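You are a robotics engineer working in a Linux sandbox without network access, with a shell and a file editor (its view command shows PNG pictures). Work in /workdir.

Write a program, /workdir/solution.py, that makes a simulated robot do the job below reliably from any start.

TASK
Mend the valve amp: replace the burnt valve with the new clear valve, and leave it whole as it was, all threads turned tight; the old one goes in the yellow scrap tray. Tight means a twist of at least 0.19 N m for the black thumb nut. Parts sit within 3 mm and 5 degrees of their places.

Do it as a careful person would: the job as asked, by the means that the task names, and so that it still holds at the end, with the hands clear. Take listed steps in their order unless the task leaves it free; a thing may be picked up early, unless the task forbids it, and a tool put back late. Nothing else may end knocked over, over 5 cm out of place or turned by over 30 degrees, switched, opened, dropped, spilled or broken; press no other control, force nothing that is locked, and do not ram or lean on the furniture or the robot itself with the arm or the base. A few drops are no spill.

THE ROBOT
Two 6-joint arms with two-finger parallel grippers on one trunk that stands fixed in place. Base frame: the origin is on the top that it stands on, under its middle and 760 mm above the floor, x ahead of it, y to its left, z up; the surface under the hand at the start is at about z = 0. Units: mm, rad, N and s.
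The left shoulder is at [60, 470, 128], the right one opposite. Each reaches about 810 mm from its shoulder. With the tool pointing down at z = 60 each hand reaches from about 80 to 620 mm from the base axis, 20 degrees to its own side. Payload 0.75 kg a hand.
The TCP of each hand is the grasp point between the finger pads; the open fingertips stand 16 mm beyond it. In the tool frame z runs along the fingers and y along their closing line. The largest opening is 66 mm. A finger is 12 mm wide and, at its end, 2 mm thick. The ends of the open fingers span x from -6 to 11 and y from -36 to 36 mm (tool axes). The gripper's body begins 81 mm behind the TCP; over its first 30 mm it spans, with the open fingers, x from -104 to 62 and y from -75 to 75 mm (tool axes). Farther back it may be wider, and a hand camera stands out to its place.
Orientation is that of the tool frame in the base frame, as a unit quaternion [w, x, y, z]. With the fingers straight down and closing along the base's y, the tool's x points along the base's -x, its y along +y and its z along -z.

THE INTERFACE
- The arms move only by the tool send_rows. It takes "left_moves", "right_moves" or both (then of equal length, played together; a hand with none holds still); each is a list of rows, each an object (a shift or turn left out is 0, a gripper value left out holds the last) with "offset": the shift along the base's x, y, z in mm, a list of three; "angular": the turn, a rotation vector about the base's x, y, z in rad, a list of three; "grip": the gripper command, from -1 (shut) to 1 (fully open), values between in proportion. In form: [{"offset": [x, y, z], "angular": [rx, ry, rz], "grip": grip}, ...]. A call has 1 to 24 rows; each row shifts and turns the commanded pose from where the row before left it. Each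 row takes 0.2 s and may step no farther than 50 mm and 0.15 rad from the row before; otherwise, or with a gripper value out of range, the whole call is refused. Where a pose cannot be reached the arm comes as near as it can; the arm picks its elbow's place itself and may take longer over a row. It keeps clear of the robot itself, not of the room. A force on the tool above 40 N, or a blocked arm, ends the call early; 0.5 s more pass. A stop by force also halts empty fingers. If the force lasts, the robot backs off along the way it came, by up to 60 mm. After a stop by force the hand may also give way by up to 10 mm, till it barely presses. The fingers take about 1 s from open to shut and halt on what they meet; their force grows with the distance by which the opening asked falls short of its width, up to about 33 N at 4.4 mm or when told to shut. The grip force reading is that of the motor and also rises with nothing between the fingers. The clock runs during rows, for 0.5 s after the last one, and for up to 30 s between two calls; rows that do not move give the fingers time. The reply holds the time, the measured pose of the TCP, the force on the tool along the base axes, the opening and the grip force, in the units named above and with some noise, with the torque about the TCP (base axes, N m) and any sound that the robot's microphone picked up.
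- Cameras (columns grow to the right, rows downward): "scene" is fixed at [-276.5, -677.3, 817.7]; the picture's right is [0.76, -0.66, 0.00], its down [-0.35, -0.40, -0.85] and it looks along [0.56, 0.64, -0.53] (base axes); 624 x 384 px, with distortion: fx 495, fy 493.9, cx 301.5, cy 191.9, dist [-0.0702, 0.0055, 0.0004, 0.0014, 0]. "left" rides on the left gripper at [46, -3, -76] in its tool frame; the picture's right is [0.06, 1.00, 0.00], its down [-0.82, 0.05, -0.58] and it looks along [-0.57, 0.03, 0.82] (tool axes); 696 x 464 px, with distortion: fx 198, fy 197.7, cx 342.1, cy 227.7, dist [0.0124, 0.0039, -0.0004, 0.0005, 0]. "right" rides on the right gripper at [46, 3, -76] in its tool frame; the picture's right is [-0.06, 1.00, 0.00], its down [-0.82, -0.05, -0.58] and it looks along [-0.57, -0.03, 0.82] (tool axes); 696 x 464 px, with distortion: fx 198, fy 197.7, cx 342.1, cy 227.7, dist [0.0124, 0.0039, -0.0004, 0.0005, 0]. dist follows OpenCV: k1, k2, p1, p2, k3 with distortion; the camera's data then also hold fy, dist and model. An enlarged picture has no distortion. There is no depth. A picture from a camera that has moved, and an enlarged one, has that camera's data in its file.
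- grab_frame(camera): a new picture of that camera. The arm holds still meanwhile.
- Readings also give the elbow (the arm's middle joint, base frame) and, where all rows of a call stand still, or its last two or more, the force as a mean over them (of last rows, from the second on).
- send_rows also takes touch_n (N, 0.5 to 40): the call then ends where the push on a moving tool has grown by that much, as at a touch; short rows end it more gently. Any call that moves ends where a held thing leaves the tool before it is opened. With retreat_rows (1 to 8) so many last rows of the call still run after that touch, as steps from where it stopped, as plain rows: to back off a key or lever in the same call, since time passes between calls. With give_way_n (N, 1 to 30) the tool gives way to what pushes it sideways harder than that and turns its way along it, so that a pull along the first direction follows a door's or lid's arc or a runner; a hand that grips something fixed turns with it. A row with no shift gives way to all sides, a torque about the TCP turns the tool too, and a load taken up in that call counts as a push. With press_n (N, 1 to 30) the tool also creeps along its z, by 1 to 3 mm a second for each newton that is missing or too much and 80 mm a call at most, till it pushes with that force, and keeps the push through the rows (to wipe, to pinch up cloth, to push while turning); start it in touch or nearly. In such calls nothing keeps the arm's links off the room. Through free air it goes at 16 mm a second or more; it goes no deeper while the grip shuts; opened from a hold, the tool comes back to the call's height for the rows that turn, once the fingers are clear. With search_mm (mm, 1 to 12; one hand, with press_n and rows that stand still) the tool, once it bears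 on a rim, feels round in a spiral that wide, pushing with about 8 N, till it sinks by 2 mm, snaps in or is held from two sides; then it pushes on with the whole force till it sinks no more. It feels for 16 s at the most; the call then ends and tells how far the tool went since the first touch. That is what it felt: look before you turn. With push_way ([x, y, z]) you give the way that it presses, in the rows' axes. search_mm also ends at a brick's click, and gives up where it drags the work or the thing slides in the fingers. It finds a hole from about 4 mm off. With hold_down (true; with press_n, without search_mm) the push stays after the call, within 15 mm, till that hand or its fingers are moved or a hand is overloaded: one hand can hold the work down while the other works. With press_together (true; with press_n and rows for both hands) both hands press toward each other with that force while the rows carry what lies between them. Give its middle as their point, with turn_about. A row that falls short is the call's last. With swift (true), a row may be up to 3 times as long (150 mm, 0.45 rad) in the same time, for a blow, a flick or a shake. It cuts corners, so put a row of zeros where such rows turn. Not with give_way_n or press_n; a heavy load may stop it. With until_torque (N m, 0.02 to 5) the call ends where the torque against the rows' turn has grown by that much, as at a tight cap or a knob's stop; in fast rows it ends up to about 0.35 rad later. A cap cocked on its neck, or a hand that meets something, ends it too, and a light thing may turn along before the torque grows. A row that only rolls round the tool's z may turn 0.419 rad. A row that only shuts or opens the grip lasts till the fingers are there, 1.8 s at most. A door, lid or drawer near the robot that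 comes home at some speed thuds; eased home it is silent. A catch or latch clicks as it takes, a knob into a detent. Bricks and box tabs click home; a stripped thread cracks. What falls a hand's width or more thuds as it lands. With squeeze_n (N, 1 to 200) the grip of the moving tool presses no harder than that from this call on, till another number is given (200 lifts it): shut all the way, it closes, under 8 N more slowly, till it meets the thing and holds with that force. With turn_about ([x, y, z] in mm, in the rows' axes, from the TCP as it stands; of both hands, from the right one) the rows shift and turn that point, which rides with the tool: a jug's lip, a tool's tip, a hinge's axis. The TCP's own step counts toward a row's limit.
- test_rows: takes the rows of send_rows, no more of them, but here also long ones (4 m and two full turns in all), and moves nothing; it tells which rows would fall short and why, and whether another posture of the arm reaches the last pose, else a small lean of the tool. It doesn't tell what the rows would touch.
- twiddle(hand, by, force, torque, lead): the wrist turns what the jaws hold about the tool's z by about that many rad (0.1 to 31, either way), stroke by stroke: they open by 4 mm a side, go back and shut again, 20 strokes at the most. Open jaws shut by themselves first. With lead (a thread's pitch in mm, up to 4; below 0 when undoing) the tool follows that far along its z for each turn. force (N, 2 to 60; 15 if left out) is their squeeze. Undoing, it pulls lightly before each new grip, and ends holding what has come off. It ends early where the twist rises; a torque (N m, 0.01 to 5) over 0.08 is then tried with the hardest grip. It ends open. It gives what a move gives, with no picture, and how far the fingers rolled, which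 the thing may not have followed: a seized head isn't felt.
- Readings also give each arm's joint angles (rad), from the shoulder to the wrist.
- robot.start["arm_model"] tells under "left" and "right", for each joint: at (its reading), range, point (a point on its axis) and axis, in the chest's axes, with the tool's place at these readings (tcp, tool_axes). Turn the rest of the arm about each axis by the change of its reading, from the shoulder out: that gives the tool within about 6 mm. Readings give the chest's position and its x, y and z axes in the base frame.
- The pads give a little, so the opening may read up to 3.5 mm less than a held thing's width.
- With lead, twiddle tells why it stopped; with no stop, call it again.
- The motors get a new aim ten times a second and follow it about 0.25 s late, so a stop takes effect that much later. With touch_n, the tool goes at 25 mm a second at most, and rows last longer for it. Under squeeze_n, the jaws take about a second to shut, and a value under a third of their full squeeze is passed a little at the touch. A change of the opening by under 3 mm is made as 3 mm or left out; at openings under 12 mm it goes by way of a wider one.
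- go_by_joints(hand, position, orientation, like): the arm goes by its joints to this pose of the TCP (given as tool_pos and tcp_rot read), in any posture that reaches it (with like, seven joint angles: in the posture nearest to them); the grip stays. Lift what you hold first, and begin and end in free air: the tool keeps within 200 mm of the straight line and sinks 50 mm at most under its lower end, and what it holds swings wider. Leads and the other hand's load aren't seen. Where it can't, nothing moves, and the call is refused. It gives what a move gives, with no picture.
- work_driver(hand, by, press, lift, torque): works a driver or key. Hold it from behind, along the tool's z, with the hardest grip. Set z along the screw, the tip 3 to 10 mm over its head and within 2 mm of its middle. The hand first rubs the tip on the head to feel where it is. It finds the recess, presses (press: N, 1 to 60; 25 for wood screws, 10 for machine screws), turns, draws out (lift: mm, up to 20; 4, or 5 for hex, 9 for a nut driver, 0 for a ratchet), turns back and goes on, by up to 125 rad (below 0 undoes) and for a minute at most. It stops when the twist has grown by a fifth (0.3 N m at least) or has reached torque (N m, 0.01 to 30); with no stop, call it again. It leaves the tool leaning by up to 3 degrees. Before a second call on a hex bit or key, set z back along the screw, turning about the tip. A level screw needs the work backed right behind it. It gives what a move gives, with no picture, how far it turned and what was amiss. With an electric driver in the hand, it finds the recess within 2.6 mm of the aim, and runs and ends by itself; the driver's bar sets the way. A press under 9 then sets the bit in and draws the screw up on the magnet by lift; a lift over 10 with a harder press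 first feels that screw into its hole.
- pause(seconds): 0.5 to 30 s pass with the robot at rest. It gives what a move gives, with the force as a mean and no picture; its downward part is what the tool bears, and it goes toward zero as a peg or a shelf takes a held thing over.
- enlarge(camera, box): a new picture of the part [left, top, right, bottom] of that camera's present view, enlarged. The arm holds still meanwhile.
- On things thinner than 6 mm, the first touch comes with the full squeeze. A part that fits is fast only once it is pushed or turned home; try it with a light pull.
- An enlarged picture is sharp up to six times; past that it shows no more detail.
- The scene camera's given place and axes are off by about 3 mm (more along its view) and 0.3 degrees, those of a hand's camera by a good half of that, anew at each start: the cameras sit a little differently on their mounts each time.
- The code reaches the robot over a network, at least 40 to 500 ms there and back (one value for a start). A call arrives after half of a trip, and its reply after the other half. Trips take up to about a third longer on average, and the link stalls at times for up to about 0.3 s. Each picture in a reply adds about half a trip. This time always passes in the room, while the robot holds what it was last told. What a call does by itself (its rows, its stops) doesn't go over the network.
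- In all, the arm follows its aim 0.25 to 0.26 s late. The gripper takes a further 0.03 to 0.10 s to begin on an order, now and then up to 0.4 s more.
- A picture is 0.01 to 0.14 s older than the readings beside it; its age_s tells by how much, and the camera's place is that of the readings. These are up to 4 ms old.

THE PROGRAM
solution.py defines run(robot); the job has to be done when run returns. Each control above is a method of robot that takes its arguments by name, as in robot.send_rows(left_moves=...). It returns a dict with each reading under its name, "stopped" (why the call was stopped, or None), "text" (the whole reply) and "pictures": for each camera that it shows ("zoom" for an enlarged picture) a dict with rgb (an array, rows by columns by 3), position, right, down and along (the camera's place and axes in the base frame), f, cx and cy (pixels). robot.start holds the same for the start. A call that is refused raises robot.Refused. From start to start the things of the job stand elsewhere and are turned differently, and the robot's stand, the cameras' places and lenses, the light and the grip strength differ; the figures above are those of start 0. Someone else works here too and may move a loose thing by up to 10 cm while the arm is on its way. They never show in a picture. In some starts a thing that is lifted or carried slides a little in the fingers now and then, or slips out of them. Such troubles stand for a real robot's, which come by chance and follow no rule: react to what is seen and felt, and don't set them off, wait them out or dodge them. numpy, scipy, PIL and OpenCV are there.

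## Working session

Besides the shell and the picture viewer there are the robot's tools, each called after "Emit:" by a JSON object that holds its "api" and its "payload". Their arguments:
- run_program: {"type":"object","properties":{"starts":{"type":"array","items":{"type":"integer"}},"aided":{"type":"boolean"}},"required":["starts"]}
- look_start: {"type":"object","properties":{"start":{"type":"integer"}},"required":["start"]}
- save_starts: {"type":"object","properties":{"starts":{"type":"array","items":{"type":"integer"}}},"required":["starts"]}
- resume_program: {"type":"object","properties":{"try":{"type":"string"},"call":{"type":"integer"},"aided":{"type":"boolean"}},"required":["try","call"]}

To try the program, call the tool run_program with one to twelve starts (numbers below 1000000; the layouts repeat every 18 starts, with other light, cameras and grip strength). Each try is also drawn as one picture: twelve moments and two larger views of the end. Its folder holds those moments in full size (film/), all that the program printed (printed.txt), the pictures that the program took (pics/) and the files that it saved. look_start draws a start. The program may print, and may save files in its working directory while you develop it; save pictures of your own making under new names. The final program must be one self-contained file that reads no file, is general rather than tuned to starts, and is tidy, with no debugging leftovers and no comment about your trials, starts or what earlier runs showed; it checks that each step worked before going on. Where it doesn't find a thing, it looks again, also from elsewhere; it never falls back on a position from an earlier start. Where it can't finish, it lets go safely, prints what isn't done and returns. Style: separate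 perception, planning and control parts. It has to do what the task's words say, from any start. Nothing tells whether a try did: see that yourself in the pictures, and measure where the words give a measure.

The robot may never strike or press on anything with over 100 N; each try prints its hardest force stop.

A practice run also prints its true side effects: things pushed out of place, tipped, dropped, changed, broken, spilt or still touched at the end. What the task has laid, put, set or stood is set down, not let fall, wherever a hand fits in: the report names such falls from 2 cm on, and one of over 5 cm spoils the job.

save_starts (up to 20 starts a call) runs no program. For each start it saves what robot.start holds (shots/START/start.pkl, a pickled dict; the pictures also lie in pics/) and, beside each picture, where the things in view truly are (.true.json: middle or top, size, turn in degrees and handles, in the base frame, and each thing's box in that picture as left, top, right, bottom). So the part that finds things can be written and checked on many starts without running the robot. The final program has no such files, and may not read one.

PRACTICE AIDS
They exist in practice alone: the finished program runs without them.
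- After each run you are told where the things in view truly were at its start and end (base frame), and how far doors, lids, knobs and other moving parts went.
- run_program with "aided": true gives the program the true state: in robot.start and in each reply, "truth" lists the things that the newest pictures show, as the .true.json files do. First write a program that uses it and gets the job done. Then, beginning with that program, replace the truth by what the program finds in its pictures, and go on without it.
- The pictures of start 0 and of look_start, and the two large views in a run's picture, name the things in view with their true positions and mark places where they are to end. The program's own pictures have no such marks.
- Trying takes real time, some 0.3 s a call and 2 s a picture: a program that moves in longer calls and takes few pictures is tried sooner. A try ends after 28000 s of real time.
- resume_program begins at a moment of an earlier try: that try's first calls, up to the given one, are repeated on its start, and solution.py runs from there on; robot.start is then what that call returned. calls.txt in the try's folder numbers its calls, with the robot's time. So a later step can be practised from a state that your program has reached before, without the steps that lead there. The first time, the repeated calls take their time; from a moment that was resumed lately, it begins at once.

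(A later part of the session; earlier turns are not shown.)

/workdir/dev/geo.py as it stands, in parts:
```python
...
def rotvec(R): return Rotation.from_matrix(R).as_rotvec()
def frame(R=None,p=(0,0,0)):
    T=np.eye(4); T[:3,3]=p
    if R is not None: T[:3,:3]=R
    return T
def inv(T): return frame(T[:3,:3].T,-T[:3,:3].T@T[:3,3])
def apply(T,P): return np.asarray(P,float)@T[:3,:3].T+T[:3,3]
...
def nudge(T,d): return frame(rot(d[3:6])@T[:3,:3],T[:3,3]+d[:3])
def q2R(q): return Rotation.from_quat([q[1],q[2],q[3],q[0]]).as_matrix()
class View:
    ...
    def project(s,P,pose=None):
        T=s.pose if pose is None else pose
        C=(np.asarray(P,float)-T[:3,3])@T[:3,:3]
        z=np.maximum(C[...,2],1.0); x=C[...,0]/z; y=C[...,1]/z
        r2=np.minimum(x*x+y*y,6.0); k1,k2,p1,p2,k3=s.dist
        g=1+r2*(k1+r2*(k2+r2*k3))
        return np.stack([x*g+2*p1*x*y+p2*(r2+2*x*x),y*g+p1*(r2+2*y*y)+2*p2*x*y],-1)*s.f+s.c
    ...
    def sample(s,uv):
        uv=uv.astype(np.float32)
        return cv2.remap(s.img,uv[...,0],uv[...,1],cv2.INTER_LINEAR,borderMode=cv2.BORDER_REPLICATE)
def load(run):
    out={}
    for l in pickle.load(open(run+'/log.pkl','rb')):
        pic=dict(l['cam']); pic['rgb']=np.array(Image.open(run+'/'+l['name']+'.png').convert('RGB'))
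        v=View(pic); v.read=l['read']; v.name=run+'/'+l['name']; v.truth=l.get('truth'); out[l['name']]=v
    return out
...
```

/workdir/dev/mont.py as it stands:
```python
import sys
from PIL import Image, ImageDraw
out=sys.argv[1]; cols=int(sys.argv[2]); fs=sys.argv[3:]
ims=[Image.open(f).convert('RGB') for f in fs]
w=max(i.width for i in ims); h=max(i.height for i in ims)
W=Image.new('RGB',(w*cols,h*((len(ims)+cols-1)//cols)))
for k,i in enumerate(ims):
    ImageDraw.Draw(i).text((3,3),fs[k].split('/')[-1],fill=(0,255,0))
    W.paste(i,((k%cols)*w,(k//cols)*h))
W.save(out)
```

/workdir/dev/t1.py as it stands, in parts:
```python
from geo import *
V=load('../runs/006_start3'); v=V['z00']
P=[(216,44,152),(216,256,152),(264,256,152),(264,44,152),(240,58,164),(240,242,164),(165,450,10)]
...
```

```bash
cd /workdir; cat > dev/fit0.py <<'EOF'
from geo import *
from scipy.ndimage import gaussian_filter1d
def bright(c): return c.sum(-1)+45.0
CUES=dict(
 blue=lambda c:(c[...,2]-c[...,0])/bright(c)*3,
 red=lambda c:(c[...,0]-(c[...,1]+c[...,2])/2*1.0)/bright(c)*3,
 dark=lambda c:-np.log(bright(c)),
 light=lambda c:np.log(bright(c)),
 warm=lambda c:(c[...,0]-c[...,2])/bright(c)*3)
def find_edges(v,uv,n,cue,reach):
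    s=np.arange(-reach-4,reach+4.01,.5); t=np.column_stack([-n[:,1],n[:,0]])
    prof=sum(v.sample(uv[:,None]+s[None,:,None]*n[:,None]+k*t[:,None]) for k in(-1,0,1))/3
    dc=gaussian_filter1d(prof,1.5,axis=1,order=1)*2
    if cue=='any': g=np.linalg.norm(dc,axis=2)/gaussian_filter1d(bright(prof),3,axis=1)*1.7
    else: g=-gaussian_filter1d(CUES[cue](prof),2,axis=1,order=1)*2
    k=np.argmax((g*np.exp(-.5*(s/(1.2*reach))**2))[:,8:-8],1)+8; i=np.arange(len(k))
    way=prof[i,k+4]-prof[i,k-4]; h=np.einsum('nsc,nc->ns',dc,way)
    near=k[:,None]+np.arange(-3,4); k2=near[i,np.argmax(h[i[:,None],near],1)]
    a,b,c=h[i,k2-1],h[i,k2],h[i,k2+1]
    off=np.clip(.5*(a-c)/np.minimum(a-2*b+c,-1e-6),-1,1)
    return s[k2]+.5*off, g[i,k]
def seg(a,b,out,n):
    a=np.array(a,float); b=np.array(b,float); t=(np.arange(n)+.5)/n
    return a+(b-a)*t[:,None], np.tile((b-a)/np.linalg.norm(b-a),(n,1)), np.tile(np.array(out,float),(n,1))
def rect(x,y,z,hx,hy,nx,ny,tr=0.):
    S=[seg((x-hx,y-hy+tr,z),(x-hx,y+hy-tr,z),(-1,0,0),ny),seg((x+hx,y-hy+tr,z),(x+hx,y+hy-tr,z),(1,0,0),ny),seg((x-hx+tr,y-hy,z),(x+hx-tr,y-hy,z),(0,-1,0),nx),seg((x-hx+tr,y+hy,z),(x+hx-tr,y+hy,z),(0,1,0),nx)]
    return [np.concatenate(k) for k in zip(*S)]
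def circ(x,y,z,r,n):
    a=np.arange(n)*2*np.pi/n; o=np.column_stack([np.cos(a),np.sin(a),0*a])
    return [np.array([x,y,z])+r*o,np.column_stack([-o[:,1],o[:,0],0*a]),o]
def cat(L): return [np.concatenate(k) for k in zip(*L)]
def boxhit(o,P,lo,hi):
    d=P-o; d=np.where(abs(d)<1e-9,1e-9,d); a=(np.array(lo)-o)/d; b=(np.array(hi)-o)/d
    t0=np.minimum(a,b).max(1); t1=np.maximum(a,b).min(1)
    return (t0<t1)&(t0<1-1.5/np.linalg.norm(d,axis=1))&(t1>0)
def fingermask(v,P,op=66):
    C=(P-v.pose[:3,3])@v.pose[:3,:3]; u=C[:,0]/C[:,2]*198+342; w=C[:,1]/C[:,2]*198+228
    du=u-345; dv=w-183-.065*du; du=du+.065*dv
    return (dv>-8+.08*(abs(du)-op))&(abs(du)>op*1.03-8+np.maximum(dv,0)*(op/66*.37))|(C[:,2]<10)
def normals(v,P,T,O):
    uv=v.project(P); t=v.project(P+.1*T)-uv; t/=np.linalg.norm(t,axis=1)[:,None]+1e-12
    n=np.column_stack([-t[:,1],t[:,0]]); n*=np.sign(np.sum(n*(v.project(P+.1*O)-uv),1))[:,None]
    return uv,n
PAR=dict(mhx=96.5,mhy=296.5,mz=11.,sp=9.,sw=2.,sl=16.,ghx=24.,ghy=106.,cz=58.,cx=265.,chx=70.,chy=115.,nr=12.2,nz=164.,st=2.5,stz=164.,bx=220.,by=-35.,bh=25.,bz=25.)
def model(p):
    F={}
    F['mat']=rect(265,150,p['mz'],p['mhx'],p['mhy'],40,120,3)+['blue',0]
    F['chassis']=rect(p['cx'],150,p['cz'],p['chx'],p['chy'],28,46,5)+['red',0]
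    F['guard']=rect(240,150,152,p['ghx'],p['ghy'],14,50,2)+['any',1]
    F['stripes']=cat([rect(240,150+(i-7)*p['sp'],152,p['sl'],p['sw'],6,1,1.5) for i in range(15)])+['dark',2]
    F['nut']=cat([circ(240,y,p['nz'],p['nr'],40) for y in(58,242)])+['dark',1]
    F['stud']=cat([circ(240,y,p['stz'],p['st'],12) for y in(58,242)])+['light',2]
    F['block']=rect(p['bx'],p['by'],p['bz'],p['bh'],p['bh'],10,10,2)+['warm',1]
    return F
OCC=[((195,35,11),(335,265,56)),((215,43,140),(265,257,151)),((228,46,152),(252,70,162)),((228,230,152),(252,254,162)),((274,173,56),(330,237,130)),((274,63,56),(330,127,130)),((204,-51,25),(236,-19,93)),((259,-137,11),(359,-27,33)),((178,50,20),(195,250,48))]
def visible(v,name,P,T,O):
    o=v.pose[:3,3]; ok=~fingermask(v,P,v.read['left_opening'])
    for lo,hi in OCC: ok&=~boxhit(o,P,lo,hi)
    if name in('chassis','nut','block','guard'): ok&=np.sum((o-P)*O,1)<(0 if name!='guard' else 1e9)
    uv=v.project(P); h,w=v.rgb.shape[:2]
    return ok&(uv[:,0]>4)&(uv[:,0]<w-5)&(uv[:,1]>4)&(uv[:,1]<h-5)
def match(v,F,reach,level):
    M=[]
    for name,(P,T,O,cue,lv) in F.items():
        if lv>level: continue
        idx=np.flatnonzero(visible(v,name,P,T,O))
        if len(idx)==0: continue
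        uv,n=normals(v,P[idx],T[idx],O[idx]); d,g=find_edges(v,uv,n,cue,reach)
        k=g>.05
        M.append((name,idx[k],uv[k]+d[k,None]*n[k],n[k]))
    return M
def resid(v,F,M,pose): return np.concatenate([np.sum((v.project(F[nm][0][i],pose)-q)*n,1) for nm,i,q,n in M])
SC=np.array([1,1,1,.01,.01,.01])
def track(v,F):
    z=v.f[0]/198
    for reach,level in((28*z,0),(14*z,0),(8*z,1),(4*z,1),(2.5,2),(2,2)):
        M=match(v,F,round(reach),level); T0=v.pose
        r=least_squares(lambda d:np.r_[resid(v,F,M,nudge(T0,d*SC)),d*.2],np.zeros(6),loss='cauchy',f_scale=max(.4,reach/8))
        v.pose=nudge(T0,r.x*SC)
    return M
def draw(v,F,M,fn,k=2):
    im=cv2.resize(v.rgb,None,fx=k,fy=k,interpolation=cv2.INTER_CUBIC)
    for nm,i,q,n in M:
        uv=v.project(F[nm][0][i]); e=np.sum((uv-q)*n,1)
        for a,b in zip(uv,e): cv2.circle(im,tuple(np.round((a+.5)*k-.5).astype(int).tolist()),1,(0,255,0) if abs(b)<.7 else (255,0,255),-1)
    Image.fromarray(im).save(fn)
def tool_err(v):
    E=v.pose@inv(v.given); p=np.array(v.read['left_tool_pos'])
    return apply(E,p)-p,np.degrees(rotvec(E[:3,:3]))
if __name__=='__main__':
    views=[]
    for r in('006_start2','006_start3','006_start4'):
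        V=load('../runs/'+r); views+=[V[k%i] for i in range(8) for k in('v%02d','z%02d')]
    V=load('../runs/004_start0'); views+=[V[k] for k in('A','Az','B','C','D','E','F')]
    p=dict(PAR); keys=[k for k in p if k not in('nz','ghy')]
    for v in views: track(v,model(p))
    from scipy.sparse import lil_matrix
    for it in range(4):
        F=model(p); Ms=[match(v,F,3 if it<2 else 2,2) for v in views]
        # schur-free dense GN
        nk=len(keys); A=np.zeros((nk+6*len(views),)*2); b=np.zeros(len(A))
        Fs=[model({**p,k:p[k]+.01}) for k in keys]
        for j,(v,M) in enumerate(zip(views,Ms)):
            r=resid(v,F,M,v.pose); J=[(resid(v,G,M,v.pose)-r)/.01 for G in Fs]+[(resid(v,F,M,nudge(v.pose,e*SC*.01))-r)/.01 for e in np.eye(6)]
            J=np.array(J).T; w=1/(1+(r/.5)**2); ix=np.r_[np.arange(nk),nk+6*j+np.arange(6)]
            A[np.ix_(ix,ix)]+=J.T@(J*w[:,None]); b[ix]-=J.T@(w*r)
        x=np.linalg.solve(A+np.eye(len(A))*.01,b)
        for k,d in zip(keys,x): p[k]+=d
        for j,v in enumerate(views): v.pose=nudge(v.pose,x[nk+6*j:nk+6*j+6]*SC)
        print({k:round(float(a),2) for k,a in p.items()})
    F=model(p)
    for v in views:
        M=match(v,F,2,2); r=resid(v,F,M,v.pose); print(v.name[8:],len(r),'%.2f %.2f'%(np.median(abs(r)),np.mean(abs(r)<.7)),*tool_err(v),np.array(v.read['left_joint angles']))
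        draw(v,F,M,'../v/o_'+v.name[8:].replace('/','_')+'.png')
EOF
cd dev; time python3 fit0.py
```

```text
{'mhx': 95.88, 'mhy': 295.87, 'mz': 10.56, 'sp': 9.0, 'sw': 1.96, 'sl': 15.95, 'ghx': 23.96, 'ghy': 106.0, 'cz': 58.67, 'cx': 264.93, 'chx': 70.01, 'chy': 114.97, 'nr': 12.08, 'nz': 164.0, 'st': 2.17, 'stz': 164.07, 'bx': 219.95, 'by': -35.12, 'bh': 24.35, 'bz': 24.48}
{'mhx': 95.72, 'mhy': 295.53, 'mz': 10.65, 'sp': 9.0, 'sw': 1.95, 'sl': 15.93, 'ghx': 23.94, 'ghy': 106.0, 'cz': 58.87, 'cx': 264.86, 'chx': 69.96, 'chy': 114.93, 'nr': 12.04, 'nz': 164.0, 'st': 2.11, 'stz': 164.06, 'bx': 220.0, 'by': -35.42, 'bh': 24.37, 'bz': 24.04}
{'mhx': 95.67, 'mhy': 295.4, 'mz': 10.68, 'sp': 9.0, 'sw': 1.95, 'sl': 15.92, 'ghx': 23.93, 'ghy': 106.0, 'cz': 58.93, 'cx': 264.83, 'chx': 69.93, 'chy': 114.92, 'nr': 12.02, 'nz': 164.0, 'st': 2.09, 'stz': 164.05, 'bx': 220.03, 'by': -35.33, 'bh': 24.36, 'bz': 24.13}
{'mhx': 95.65, 'mhy': 295.34, 'mz': 10.69, 'sp': 9.0, 'sw': 1.95, 'sl': 15.92, 'ghx': 23.92, 'ghy': 106.0, 'cz': 58.96, 'cx': 264.81, 'chx': 69.91, 'chy': 114.91, 'nr': 12.01, 'nz': 164.0, 'st': 2.08, 'stz': 164.04, 'bx': 220.04, 'by': -35.33, 'bh': 24.36, 'bz': 24.14}
006_start2/v00 616 0.18 0.93 [ 2.35 -8.35 -0.64] [-1.23 -2.1  -1.19] [ 0.98 -0.09  0.    1.43 -0.01  1.8   0.98]
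006_start2/z00 571 0.18 0.96 [ 2.27 -8.52 -1.33] [-1.29 -2.08 -1.18] [ 0.98 -0.09  0.    1.43 -0.01  1.8   0.98]
006_start2/v01 503 0.19 0.92 [ 2.89 -7.97 -1.1 ] [-1.05 -2.19 -1.47] [ 0.91 -0.22  0.    1.84 -0.01  1.53  0.91]
006_start2/z01 354 0.10 0.91 [ 2.76 -8.09 -1.58] [-1.15 -2.19 -1.48] [ 0.91 -0.22  0.    1.84 -0.01  1.53  0.91]
006_start2/v02 416 0.17 0.93 [-0.34 -9.89 -1.82] [-1.1  -2.29 -1.58] [ 0.9  -0.23  0.    1.91  0.01  1.46  0.03]
006_start2/z02 236 0.13 0.89 [-0.51 -9.89 -1.93] [-1.05 -2.17 -1.49] [ 0.9  -0.23  0.    1.91  0.01  1.46  0.03]
006_start2/v03 517 0.18 0.97 [-4.14 -8.65 -2.28] [-1.15 -2.37 -1.45] [ 0.89 -0.22  0.    1.91  0.02  1.47 -0.85]
006_start2/z03 114 0.12 0.89 [-4.02 -3.11 -2.26] [-1.08 -2.17 -1.5 ] [ 0.89 -0.22  0.    1.91  0.02  1.47 -0.85]
006_start2/v04 213 0.19 0.99 [-5.55 -5.09 -2.14] [-1.08 -2.13 -1.46] [ 0.89 -0.21  0.    1.9   0.01  1.48 -1.72]
006_start2/z04 176 0.15 0.93 [-5.54 -4.9  -2.26] [-1.01 -2.2  -1.55] [ 0.89 -0.21  0.    1.9   0.01  1.48 -1.72]
006_start2/v05 293 0.17 1.00 [-1.73 -1.   -1.47] [-1.   -2.08 -1.53] [ 0.92 -0.21  0.    1.9  -0.01  1.49 -3.06]
006_start2/z05 259 0.17 0.91 [-1.61 -0.94 -1.67] [-1.07 -2.11 -1.56] [ 0.92 -0.21  0.    1.9  -0.01  1.49 -3.06]
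006_start2/v06 291 0.18 1.00 [-1.82 -1.14 -1.54] [-1.01 -2.08 -1.52] [ 0.93 -0.21  0.    1.9  -0.02  1.49 -3.06]
006_start2/z06 259 0.18 0.90 [-1.66 -1.06 -1.72] [-1.09 -2.09 -1.57] [ 0.93 -0.21  0.    1.9  -0.02  1.49 -3.06]
006_start2/v07 345 0.19 0.92 [-5.41 -3.85 -2.08] [-1.1  -2.05 -1.51] [ 0.92 -0.21  0.    1.87  0.    1.52 -2.04]
006_start2/z07 263 0.13 0.95 [-5.33 -3.6  -2.38] [-1.17 -2.15 -1.52] [ 0.92 -0.21  0.    1.87  0.    1.52 -2.04]
006_start3/v00 613 0.13 0.94 [-1.    0.76  0.16] [-1.53  1.82  3.08] [ 0.98 -0.1   0.    1.45 -0.01  1.8   0.98]
006_start3/z00 578 0.13 0.95 [-1.12  0.66 -0.5 ] [-1.62  1.84  3.1 ] [ 0.98 -0.1   0.    1.45 -0.01  1.8   0.98]
006_start3/v01 507 0.09 0.94 [-1.5  -0.28 -0.42] [-1.68  1.71  3.74] [ 0.92 -0.22  0.    1.85 -0.01  1.52  0.92]
006_start3/z01 347 0.16 0.92 [-1.46 -0.48 -0.92] [-1.77  1.77  3.77] [ 0.92 -0.22  0.    1.85 -0.01  1.52  0.92]
006_start3/v02 405 0.09 0.95 [-1.69 -2.8  -0.58] [-1.81  1.71  3.87] [ 0.9  -0.22  0.    1.91  0.01  1.46  0.03]
006_start3/z02 226 0.13 0.87 [-1.9  -2.81 -0.8 ] [-1.81  1.8   3.91] [ 0.9  -0.22  0.    1.91  0.01  1.46  0.03]
006_start3/v03 514 0.12 0.96 [-4.02 -3.88 -0.55] [-1.92  1.67  3.93] [ 0.9  -0.22  0.    1.91  0.01  1.47 -0.85]
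006_start3/z03 191 0.18 0.92 [-4.08 -3.57 -0.59] [-1.97  1.8   3.88] [ 0.9  -0.22  0.    1.91  0.01  1.47 -0.85]
006_start3/v04 195 0.09 0.87 [-6.35 -2.9  -0.18] [-1.88  1.8   3.94] [ 0.9  -0.21  0.    1.91  0.01  1.48 -1.72]
006_start3/z04 164 0.14 0.88 [-6.31 -2.74 -0.4 ] [-1.82  1.74  3.96] [ 0.9  -0.21  0.    1.91  0.01  1.48 -1.72]
006_start3/v05 300 0.10 1.00 [-6.32  0.84 -0.29] [-1.67  1.99  3.95] [ 0.92 -0.21  0.    1.9  -0.02  1.48 -3.06]
006_start3/z05 260 0.29 0.92 [-6.18  0.89 -0.42] [-1.72  1.95  3.93] [ 0.92 -0.21  0.    1.9  -0.02  1.48 -3.06]
006_start3/v06 294 0.12 1.00 [-6.39  0.85 -0.28] [-1.67  2.02  3.94] [ 0.92 -0.21  0.    1.9  -0.02  1.48 -3.06]
006_start3/z06 256 0.29 0.92 [-6.3   0.9  -0.45] [-1.72  1.97  3.92] [ 0.92 -0.21  0.    1.9  -0.02  1.48 -3.06]
006_start3/v07 310 0.08 0.94 [-6.75 -1.8  -0.42] [-1.82  1.88  3.85] [ 0.92 -0.21  0.    1.87  0.    1.52 -2.03]
006_start3/z07 243 0.13 0.95 [-6.68 -1.56 -0.64] [-1.87  1.81  3.86] [ 0.92 -0.21  0.    1.87  0.    1.52 -2.03]
006_start4/v00 572 0.15 0.95 [4.1  3.9  0.52] [0.98 0.25 1.81] [ 0.98 -0.1   0.    1.44 -0.    1.8   0.99]
006_start4/z00 587 0.11 0.93 [ 3.76  3.77 -0.07] [0.91 0.21 1.82] [ 0.98 -0.1   0.    1.44 -0.    1.8   0.99]
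006_start4/v01 496 0.11 0.96 [4.06 3.38 0.59] [1.03 0.26 1.61] [ 0.92 -0.23  0.    1.84 -0.    1.53  0.92]
006_start4/z01 346 0.11 0.92 [3.95 3.22 0.06] [0.94 0.25 1.62] [ 0.92 -0.23  0.    1.84 -0.    1.53  0.92]
006_start4/v02 377 0.17 0.95 [ 3.99  0.99 -0.04] [1.12 0.45 1.45] [ 0.9  -0.23  0.    1.91  0.01  1.46  0.02]
006_start4/z02 223 0.14 0.88 [ 3.94  0.75 -0.54] [1.18 0.55 1.52] [ 0.9  -0.23  0.    1.91  0.01  1.46  0.02]
006_start4/v03 484 0.14 0.96 [ 2.28 -0.16  0.57] [1.39 0.45 1.53] [ 0.9  -0.22  0.    1.91  0.01  1.47 -0.85]
006_start4/z03 156 0.16 0.85 [ 2.09 -0.04 -0.03] [1.23 0.47 1.54] [ 0.9  -0.22  0.    1.91  0.01  1.47 -0.85]
006_start4/v04 213 0.13 0.93 [0.13 0.63 0.36] [1.39 0.36 1.58] [ 0.9  -0.21  0.    1.9   0.01  1.48 -1.72]
006_start4/z04 55 0.05 0.80 [ -6.3  -29.75  -1.75] [ 6.65 -1.39 -0.49] [ 0.9  -0.21  0.    1.9   0.01  1.48 -1.72]
006_start4/v05 300 0.13 0.98 [0.22 3.52 0.59] [1.37 0.1  1.53] [ 0.92 -0.21  0.    1.9  -0.01  1.48 -3.05]
006_start4/z05 270 0.21 0.90 [0.25 3.58 0.38] [1.3  0.01 1.58] [ 0.92 -0.21  0.    1.9  -0.01  1.48 -3.05]
006_start4/v06 295 0.14 0.98 [0.31 3.7  0.45] [1.37 0.1  1.53] [ 0.92 -0.21  0.    1.9  -0.02  1.48 -3.06]
006_start4/z06 266 0.20 0.92 [0.33 3.74 0.23] [1.31 0.01 1.58] [ 0.92 -0.21  0.    1.9  -0.02  1.48 -3.06]
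006_start4/v07 284 0.17 0.94 [-0.24  1.3   0.24] [1.45 0.21 1.65] [ 0.92 -0.21  0.    1.87  0.    1.53 -2.04]
006_start4/z07 243 0.10 0.93 [-0.01  1.58  0.04] [1.42 0.15 1.57] [ 0.92 -0.21  0.    1.87  0.    1.53 -2.04]
004_start0/A 566 0.15 0.93 [ 6.2  -3.09 -0.71] [ 1.63 -3.05 -0.66] [ 1.06  0.02  0.    1.45 -0.01  1.68  1.06]
004_start0/Az 519 0.12 0.90 [ 6.04 -3.13 -1.02] [ 1.57 -3.09 -0.66] [ 1.06  0.02  0.    1.45 -0.01  1.68  1.06]
004_start0/B 471 0.15 0.94 [ 7.06 -1.75 -0.33] [ 2.05 -2.86 -1.37] [ 0.92 -0.21  0.    1.9  -0.01  1.46  0.92]
004_start0/C 437 0.21 0.94 [ 2.72 -4.03 -0.8 ] [ 1.42 -3.   -1.05] [ 1.04  0.02  0.    1.58  0.01  1.55 -0.52]
004_start0/D 107 0.16 0.93 [-1.64 -4.94 -2.08] [ 1.   -3.44 -0.04] [ 1.26  0.72  0.    0.59  0.01  1.86 -0.32]
004_start0/E 85 0.07 1.00 [-0.58 -5.39 -2.06] [ 0.62 -3.46 -0.89] [ 1.26  0.67  0.    0.93  0.01  1.57 -0.32]
004_start0/F 450 0.13 0.92 [ 7.09 -6.98  2.5 ] [ 0.36 -2.95 -2.05] [ 1.45 -0.07  0.    1.98 -0.28  1.22  1.54]
real	0m35.734s
user	0m35.183s
sys	0m0.640s
```

```bash
cd /workdir/runs; python3 ../dev/mont.py ../v/a.png 2 006_start3/f[1-4].png 006_start4/f[34].png
```

```text
(no output)
```

View /workdir/v/a.png

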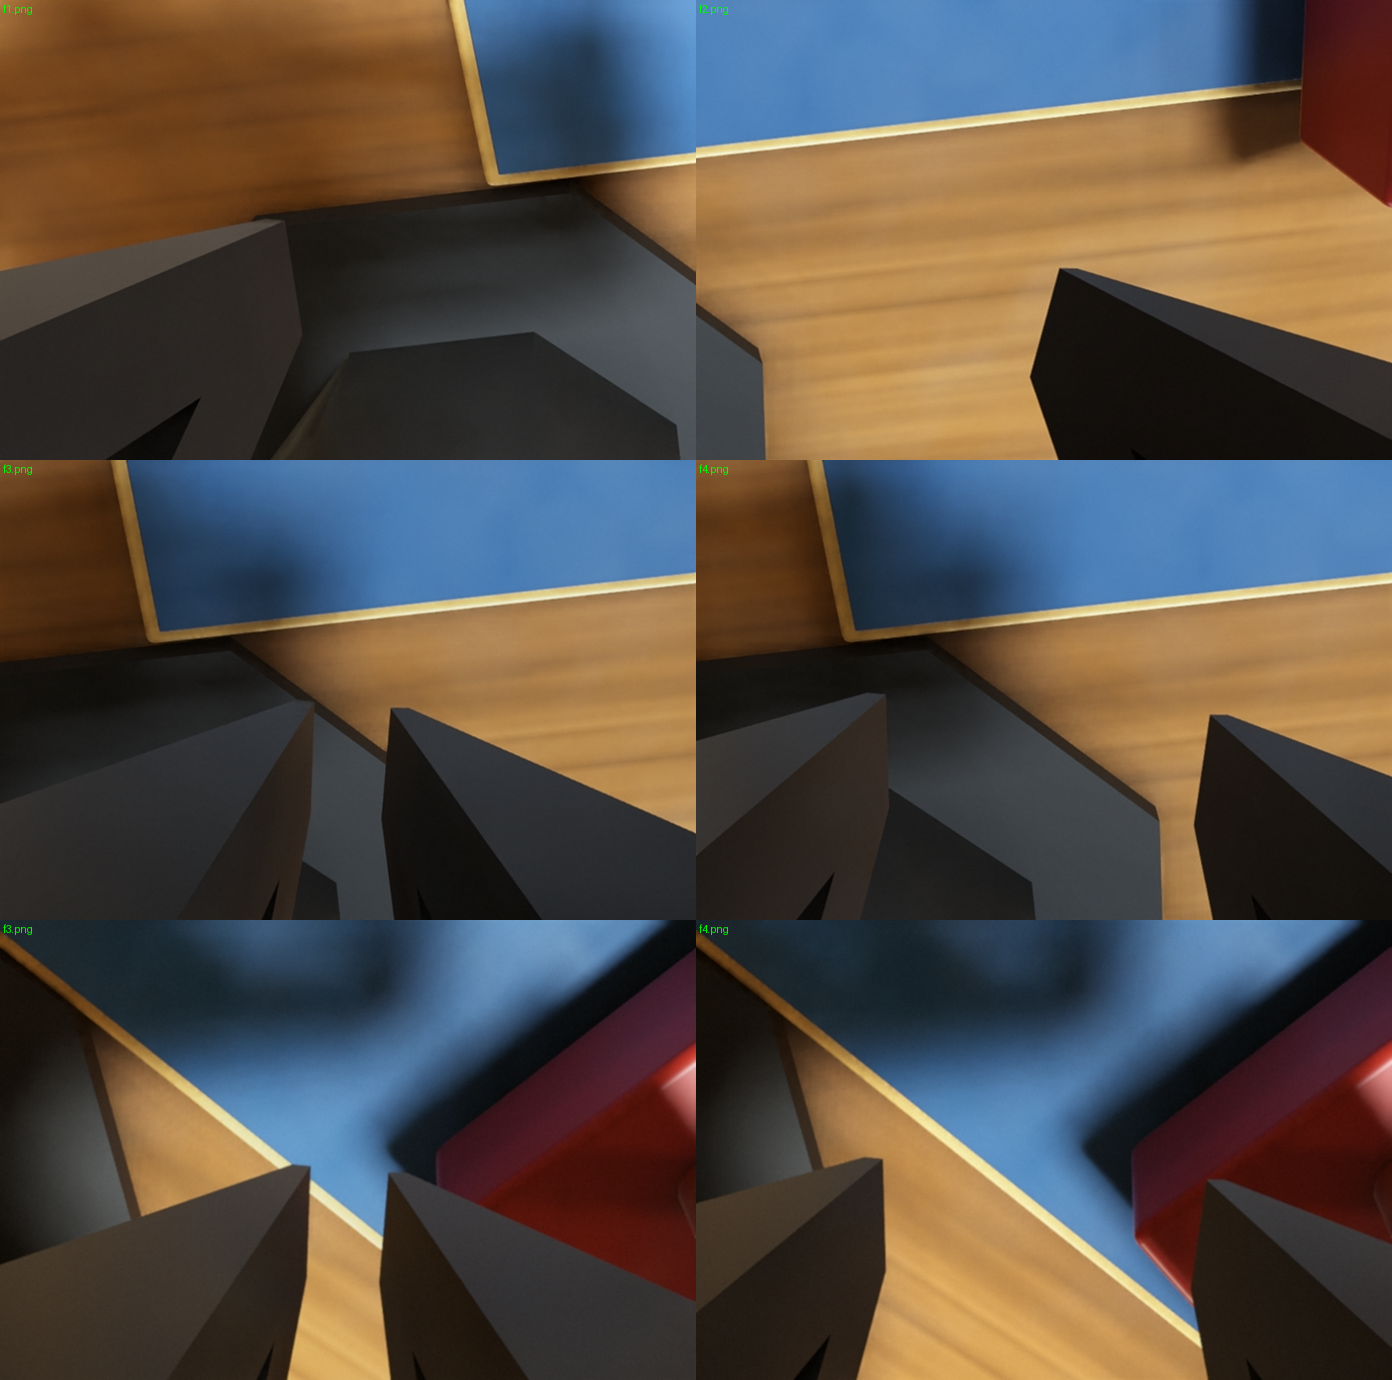

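View /workdir/v/o_004_start0_F.png

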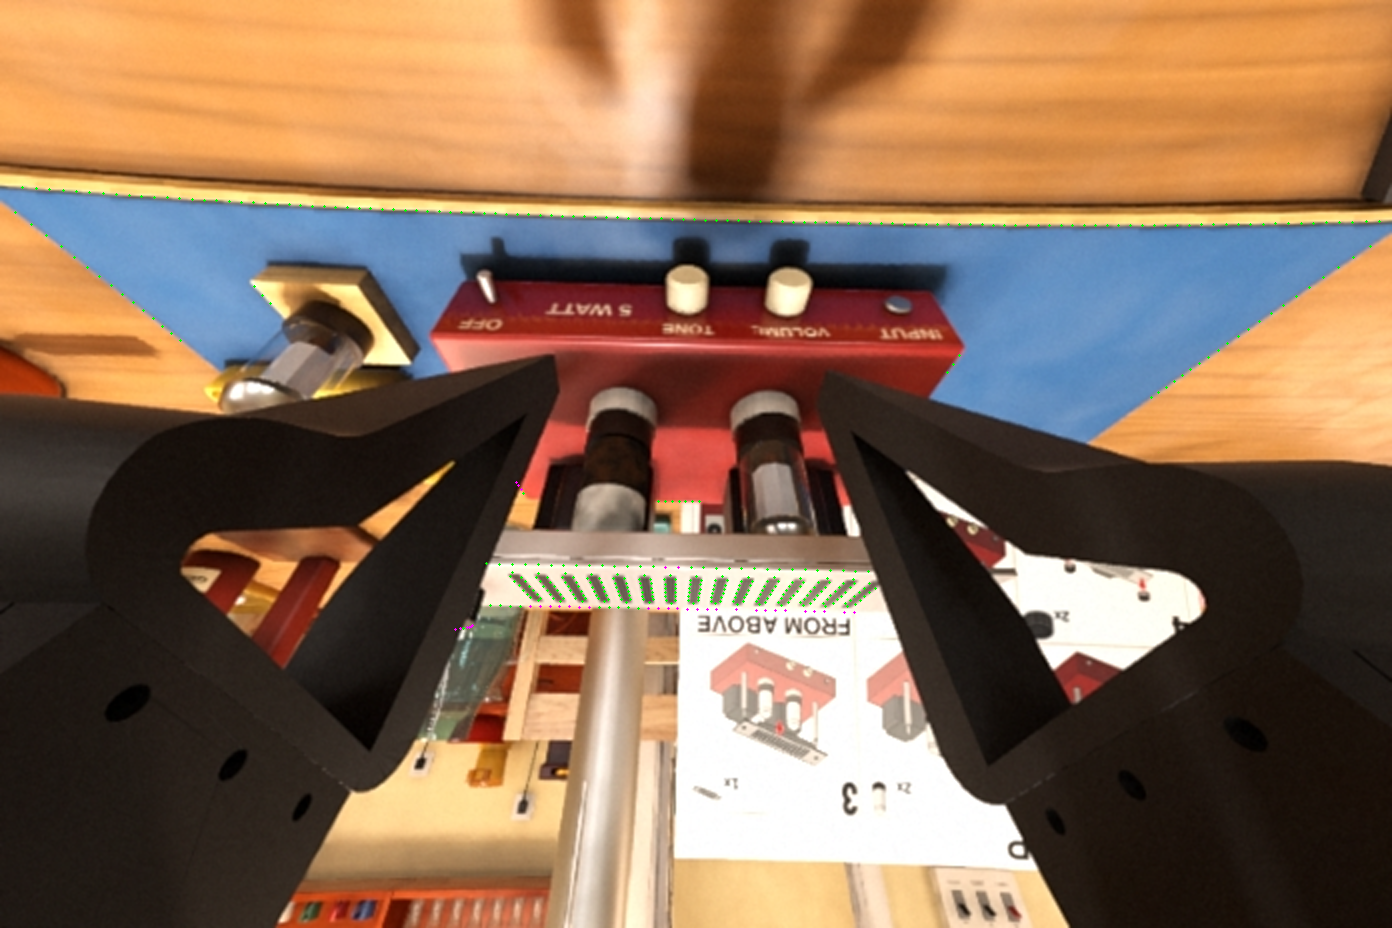

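```bash
cd /workdir/dev; cat > t2.py <<'EOF'
from geo import *
# side, corner B (inner top), C (inner lower), A (outer top), D(point on the inner edge below), E (point on outer edge)
D={'006_start2':{'f1':[(-1,(318,209),(333,325),None)],'f2':[(1,(400,259),(370,368),(414,259))],'f3':[(-1,(343,231),(338,349),(327,229)),(1,(432,237),(420,349),(447,238))],'f4':[(-1,(225,224),(225,338),(207,223)),(1,(549,244),(531,356),(566,245))]},
'006_start3':{'f1':[(-1,(285,220),(302,334),None)],'f2':[(1,(364,268),(335,377),(380,269))],'f3':[(-1,(314,242),(310,353),(297,241)),(1,(391,248),(382,360),(408,248))],'f4':[(-1,(190,234),(193,346),(172,232)),(1,(514,255),(499,365),(531,255))]},
'006_start4':{'f3':[(-1,(310,246),(307,357),(293,244)),(1,(389,253),(380,364),(405,253))],'f4':[(-1,(186,239),(189,351),(168,237)),(1,(512,259),(496,370),(528,259))]}}
obs=[]
for si,(r,d) in enumerate(D.items()):
    V=load('../runs/'+r)
    for n,L in d.items():
        v=V[n]; T=frame(q2R(v.read['left_tcp_rot']),v.read['left_tool_pos']); M=inv(T)@v.given
        print(r,n,M[:3,3],M[:3,:3].T.round(4).tolist(),v.read['left_opening'])
        for side,*pts in L:
            for k,p in enumerate(pts):
                if p: obs.append((si,v,M,side,k,np.array(p,float),v.read['left_opening']))
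def f(x):
    out=[]
    for si,v,M,side,k,p,op in obs:
        P=x[3*k:3*k+3]*[1,side,1]+[0,side*op/2,0]; M2=M.copy(); M2[:3,3]+=x[9+3*si:12+3*si]
        out+=list(v.project(P,M2)-p)
    return np.r_[out,x[9:]*.1]
r=least_squares(f,np.r_[10,0,16,0,0,16,10,1.5,16,np.zeros(9)]); print(r.x.reshape(-1,3)); print(r.fun)
EOF
python3 t2.py
```

```text
006_start2 f1 [ 47.57  -3.07 -76.13] [[0.0593, 0.9982, -0.0008], [-0.8152, 0.0479, -0.5772], [-0.5762, 0.0349, 0.8166]] 66.0
006_start2 f2 [ 47.57  -3.07 -76.13] [[0.0593, 0.9982, -0.0008], [-0.8152, 0.0479, -0.5772], [-0.5762, 0.0349, 0.8166]] 66.0
006_start2 f3 [ 47.56  -2.88 -76.28] [[0.0598, 0.9982, -0.0003], [-0.8158, 0.0487, -0.5763], [-0.5753, 0.0347, 0.8172]] 7.2
006_start2 f4 [ 47.68  -2.96 -76.33] [[0.0604, 0.9982, -0.002], [-0.8158, 0.0483, -0.5763], [-0.5752, 0.0364, 0.8172]] 26.1
006_start3 f1 [ 47.32  -2.8  -76.45] [[0.0585, 0.9983, -0.0001], [-0.8171, 0.0478, -0.5745], [-0.5735, 0.0337, 0.8185]] 66.1
006_start3 f2 [ 47.32  -2.8  -76.45] [[0.0585, 0.9983, -0.0001], [-0.8171, 0.0478, -0.5745], [-0.5735, 0.0337, 0.8185]] 66.1
006_start3 f3 [ 47.26  -2.89 -76.45] [[0.0596, 0.9982, -0.0018], [-0.8168, 0.0478, -0.575], [-0.5739, 0.0357, 0.8182]] 6.2
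006_start3 f4 [ 47.12  -2.77 -76.45] [[0.0589, 0.9983, -0.0016], [-0.8178, 0.0474, -0.5735], [-0.5724, 0.0351, 0.8192]] 26.3
006_start4 f3 [ 47.56  -2.9  -76.11] [[0.0596, 0.9982, -0.0002], [-0.8171, 0.0487, -0.5745], [-0.5735, 0.0343, 0.8185]] 6.5
006_start4 f4 [ 47.52  -2.75 -76.04] [[0.0597, 0.9982, 0.0013], [-0.8169, 0.0496, -0.5746], [-0.5736, 0.0333, 0.8184]] 26.4
[[11.2  -0.01 14.87]
 [ 1.36 -0.08 14.46]
 [11.02  1.39 15.41]
 [-0.77 -2.43 -0.01]
 [ 0.36  0.2   0.09]
 [ 0.41  0.59 -0.08]]
[ 2.07  1.19  1.12  0.71  2.32 -2.38  1.19 -1.02  2.53 -1.9  -0.01  0.58 -0.77 -4.34 -1.43  1.25  0.13 -0.31 -0.1   0.13  1.72 -0.69 -1.12  2.1  -0.62  1.74  0.02  1.79
 -1.87  0.61 -2.17  0.12 -3.09  0.19  1.53  2.14  0.26  2.36  1.25 -0.26  1.43  0.01 -0.4  -0.84  0.71 -0.26  0.49  0.81  0.52 -0.61  0.13 -1.96 -0.85 -2.45 -0.12 -1.4
 -1.09  1.35 -1.61  2.29  0.3   2.05 -0.1  -1.54 -1.39 -0.66 -1.15 -1.02 -0.3   0.92 -1.25  1.68 -0.44  1.54  0.8  -1.54 -0.11 -1.35  1.56 -1.   -0.28  0.37 -0.71  0.99
  1.16  1.02 -0.08 -0.91 -0.38 -1.35 -0.1  -0.4  -0.08 -0.24 -0.    0.04  0.02  0.01  0.04  0.06 -0.01]
```

```bash
cd /workdir/dev; cat > t3.py <<'EOF'
from fit0 import *
class Kin:
    def __init__(s,start,side):
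        m=start['arm_model'][side]; s.use=[i for i,a in enumerate(m['axis']) if np.linalg.norm(a)>.5]
        C=frame(np.array(start['chest axes']).T,start['chest position'])
        s.at=np.array(m['at'])[s.use]; s.pt=apply(C,np.array(m['point'])[s.use]); s.ax=np.array(m['axis'])[s.use]@C[:3,:3].T
        s.ax/=np.linalg.norm(s.ax,axis=1)[:,None]
        s.T0=C@frame(Rotation.from_matrix(np.array(m['tool_axes']).T).as_matrix(),m['tcp'])
    def fk(s,q):
        T=np.eye(4); ax=[];pt=[]
        for a,p,d in zip(s.ax,s.pt,q-s.at):
            ax.append(T[:3,:3]@a); pt.append(apply(T,p)); R=rot(a*d); T=T@frame(R,p-R@p)
        T=T@s.T0; ax=np.array(ax); pt=np.array(pt)
        return T,np.vstack([np.cross(ax,T[:3,3]-pt).T,ax.T])
if __name__=='__main__':
  PAR.update(mhx=95.65,mhy=295.35,mz=10.7,cz=59,nr=12,st=2.1,bh=24.4,bz=24.2)
  F=model(PAR)
  for st in(2,3,4):
    K=Kin(pickle.load(open(f'../shots/{st}/start.pkl','rb')),'left'); V=load(f'../runs/006_start{st}')
    A=[];b=[]
    for i in range(13):
        v=V['v%02d'%i]; q=np.array(v.read['left_joint angles'])[K.use]; T,J=K.fk(q); R=q2R(v.read['left_tcp_rot'])
        M=track(v,F); dp,dr=tool_err(v)
        print(i,'fk-read',T[:3,3]-v.read['left_tool_pos'],np.degrees(rotvec(T[:3,:3]@R.T)),'err',dp,dr,len(resid(v,F,M,v.pose)))
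        W=np.array([1,1,1,200,200,200.])[:,None]
        if i<13: A.append(W*np.hstack([J,np.vstack([R,np.zeros((3,3))]),np.vstack([np.eye(3),np.zeros((3,3))])])); b.append(W[:,0]*np.r_[dp,np.radians(dr)])
    A=np.vstack(A); b=np.concatenate(b); pr=np.diag([.3/.03]*6+[.3/2]*3+[.3/3]*3)
    x=np.linalg.lstsq(np.vstack([A,pr]),np.r_[b,np.zeros(12)],rcond=None)[0]
    print(np.degrees(x[:6]),x[6:]); print((b-A@x).reshape(-1,6)/[1,1,1,3.5,3.5,3.5])
EOF
python3 t3.py
```

```text
0 fk-read [ 0.32  0.44 -0.01] [-0.02  0.07 -0.  ] err [ 2.32 -8.31 -0.57] [-1.23 -2.11 -1.19] 617
1 fk-read [0.45 0.05 0.14] [-0.02 -0.09 -0.08] err [ 2.83 -8.   -1.07] [-1.04 -2.2  -1.48] 502
2 fk-read [0.15 0.12 0.19] [0.09 0.08 0.03] err [-0.29 -9.92 -1.82] [-1.1  -2.28 -1.57] 416
3 fk-read [ 0.33  0.07 -0.03] [-0.01 -0.06  0.02] err [-4.13 -8.61 -2.16] [-1.12 -2.37 -1.45] 517
4 fk-read [-0.11  0.17  0.57] [-0.1   0.07  0.02] err [-5.42 -5.01 -1.91] [-1.12 -2.1  -1.47] 213
5 fk-read [0.03 0.01 0.12] [-0.06 -0.02 -0.01] err [-1.7  -0.99 -1.4 ] [-0.99 -2.07 -1.55] 293
6 fk-read [0.08 0.08 0.04] [-0.    0.11 -0.06] err [-1.78 -1.13 -1.48] [-1.01 -2.07 -1.55] 291
7 fk-read [ 0.08  0.48 -0.14] [0.01 0.12 0.07] err [-5.4  -3.87 -2.05] [-1.1  -2.07 -1.46] 343
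8 fk-read [-0.02  0.43  0.19] [-0.03  0.1  -0.04] err [-4.85 -2.78 -1.64] [-1.44 -1.93 -1.59] 322
9 fk-read [ 0.2  -0.06  0.13] [ 0.04 -0.08 -0.13] err [-6.63  1.97 -1.87] [-1.3  -1.86 -1.54] 268
10 fk-read [-0.02 -0.17  0.34] [-0.03  0.13  0.1 ] err [-2.46 -2.29 -1.5 ] [-1.42 -1.86 -1.6 ] 334
11 fk-read [ 0.09 -0.17  0.06] [-0.08  0.06 -0.02] err [-2.21 -2.23 -1.39] [-1.46 -1.82 -1.63] 327
12 fk-read [0.49 0.23 0.06] [-0.02 -0.12 -0.06] err [-7.33 -6.58 -1.79] [-1.62 -1.73 -1.45] 291
[ 0.72 -0.29  1.33 -1.03 -3.2  -0.68] [-3.05 -2.55  0.17 -4.45 -0.51  3.93]
[[ 0.15  1.08  0.76  0.   -0.08 -0.01]
 [ 0.75 -0.41  0.75  0.03 -0.08 -0.01]
 [ 0.88 -1.22 -0.1  -0.04 -0.13 -0.09]
 [ 0.05 -1.41 -0.34 -0.07 -0.22  0.01]
 [-0.37 -1.02 -0.07 -0.06  0.03  0.01]
 [-0.33 -0.21  0.37  0.1   0.03  0.01]
 [-0.4  -0.29  0.25  0.11  0.01  0.03]
 [-0.79 -0.96 -0.17  0.01  0.03  0.03]
 [-0.27 -0.84 -0.27 -0.03 -0.03  0.01]
 [ 0.19  7.51 -0.41  0.12  0.06 -0.01]
 [-0.04 -0.66 -0.19  0.    0.02  0.01]
 [ 0.22 -0.54 -0.15 -0.02  0.03  0.02]
 [-0.09 -1.04 -0.38 -0.1   0.1   0.  ]]
0 fk-read [-0.05 -0.06 -0.08] [ 0.02  0.03 -0.03] err [-1.03  0.79  0.22] [-1.54  1.81  3.08] 614
1 fk-read [-0.28 -0.18 -0.2 ] [ 0.01  0.01 -0.03] err [-1.54 -0.3  -0.42] [-1.67  1.7   3.74] 507
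2 fk-read [-0.01 -0.09 -0.13] [-0.02 -0.08  0.11] err [-1.66 -2.8  -0.57] [-1.81  1.72  3.88] 404
3 fk-read [ 0.06  0.32 -0.01] [0.   0.02 0.09] err [-4.01 -3.84 -0.47] [-1.91  1.67  3.93] 514
4 fk-read [ 0.18 -0.29  0.15] [-0.1  -0.13  0.08] err [-6.28 -2.84 -0.07] [-1.9   1.82  3.93] 195
5 fk-read [ 0.36 -0.31  0.07] [-0.01 -0.07  0.06] err [-6.3   0.81 -0.23] [-1.64  2.01  3.92] 300
6 fk-read [-0.11 -0.21  0.18] [-0.09  0.04  0.12] err [-6.37  0.83 -0.23] [-1.64  2.04  3.91] 294
7 fk-read [-0.45 -0.29  0.  ] [-0.1   0.11 -0.04] err [-6.66 -1.79 -0.38] [-1.82  1.9   3.86] 310
8 fk-read [ 0.12 -0.39  0.2 ] [-0.09 -0.05  0.07] err [-6.7   0.71  0.05] [-1.48  2.12  4.06] 322
9 fk-read [-0.21 -0.21 -0.24] [0.11 0.02 0.01] err [-5.36 -1.98  0.33] [-1.43  2.04  3.99] 290
10 fk-read [-0.59  0.03 -0.12] [ 0.08  0.1  -0.05] err [-5.82  2.37 -0.2 ] [-1.42  2.12  4.05] 313
11 fk-read [-0.17 -0.13 -0.19] [-0.04  0.03  0.02] err [-5.77  2.13 -0.19] [-1.42  2.14  4.03] 311
12 fk-read [-0.26 -0.31 -0.05] [-0.02  0.03 -0.04] err [-5.72 -1.47  0.41] [-1.47  2.2   3.9 ] 279
[-0.68 -0.26  0.05  2.63 -0.06  2.94] [-2.77  0.57  0.38  0.63  2.3  -0.98]
[[ 0.24  0.16  0.41  0.12 -0.15  0.04]
 [-0.13 -0.03 -0.06  0.14 -0.19 -0.01]
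 [ 0.15 -0.07 -0.34 -0.   -0.19 -0.04]
 [-0.06  0.03 -0.29 -0.12 -0.2   0.01]
 [-0.11  0.1   0.09 -0.15 -0.01 -0.  ]
 [ 0.16  0.02  0.15  0.15  0.2  -0.01]
 [ 0.1  -0.02  0.16  0.14  0.22 -0.02]
 [ 0.13  0.23 -0.12 -0.09  0.09  0.01]
 [-0.21 -0.09 -0.04 -0.04  0.09  0.03]
 [ 0.02  0.1   0.16 -0.02 -0.03 -0.04]
 [-0.09  0.02 -0.15  0.05  0.07  0.02]
 [-0.03 -0.29 -0.1   0.04  0.08 -0.  ]
 [-0.16 -0.15  0.13 -0.18  0.08  0.05]]
0 fk-read [-0.32 -0.25 -0.15] [ 0.    0.07 -0.02] err [4.04 3.94 0.56] [0.97 0.24 1.81] 573
1 fk-read [-0.24 -0.35 -0.17] [-0.07  0.05 -0.07] err [4.   3.36 0.6 ] [1.04 0.25 1.61] 495
2 fk-read [-0.24 -0.41 -0.02] [ 0.    0.02 -0.15] err [ 4.    0.99 -0.03] [1.12 0.44 1.45] 376
3 fk-read [ 0.09 -0.5   0.09] [-0.09 -0.05 -0.08] err [ 2.54 80.48  0.68] [1.55 0.52 1.48] 347
4 fk-read [ 0.16  0.11 -0.28] [ 0.11  0.01 -0.01] err [0.23 0.7  0.53] [1.36 0.38 1.56] 213
5 fk-read [-0.3  -0.07 -0.64] [0.16 0.08 0.1 ] err [0.21 3.51 0.63] [1.39 0.1  1.52] 300
6 fk-read [-0.31 -0.04 -0.53] [ 0.06  0.04 -0.07] err [0.31 3.71 0.52] [1.38 0.1  1.52] 295
7 fk-read [ 0.41  0.1  -0.4 ] [ 0.11 -0.05 -0.04] err [-0.13  1.31  0.36] [1.44 0.24 1.66] 284
8 fk-read [ 0.33  0.04 -0.31] [0.04 0.05 0.11] err [-0.01  2.45  0.22] [ 1.36 -0.11  1.51] 335
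9 fk-read [-0.02 -0.3  -0.02] [-0.04 -0.01 -0.05] err [1.1  0.26 0.45] [1.58 0.15 1.48] 316
10 fk-read [-0.31  0.2  -0.41] [ 0.04  0.12 -0.02] err [0.32 3.68 0.25] [ 1.24 -0.22  1.59] 337
11 fk-read [-0.15  0.29 -0.66] [0.07 0.   0.06] err [0.49 3.61 0.13] [ 1.24 -0.24  1.6 ] 334
12 fk-read [-0.06 -0.23  0.42] [-0.02 -0.08  0.01] err [0.91 0.72 0.33] [1.31 0.24 1.69] 307
[ 1.02  1.62  5.87 -0.63 -6.36  2.66] [  6.07   3.09 -16.78   1.5   12.43  23.4 ]
[[  4.13   1.77  -0.56  -0.29   0.12   0.04]
 [  9.04  -7.82  -0.73  -0.24   0.08   0.02]
 [  5.84 -15.96  -1.41  -0.17   0.22  -0.19]
 [ -1.23  64.65  -0.7    0.23   0.31  -0.17]
 [ -6.34 -10.03  -0.75   0.01   0.21  -0.08]
 [ -0.99   0.06  -0.66   0.1   -0.01   0.04]
 [ -0.8    0.33  -0.75   0.09   0.     0.06]
 [ -7.17  -5.95  -0.75   0.08   0.14   0.05]
 [ -1.54  -3.61   0.93   0.03  -0.02  -0.01]
 [ -3.01 -12.87   1.22   0.2    0.22  -0.17]
 [  2.8   -0.81   1.02  -0.03  -0.13   0.17]
 [  3.12  -0.8    0.92  -0.01  -0.13   0.22]
 [ -3.84  -8.82   2.45  -0.07   0.42   0.02]]
```

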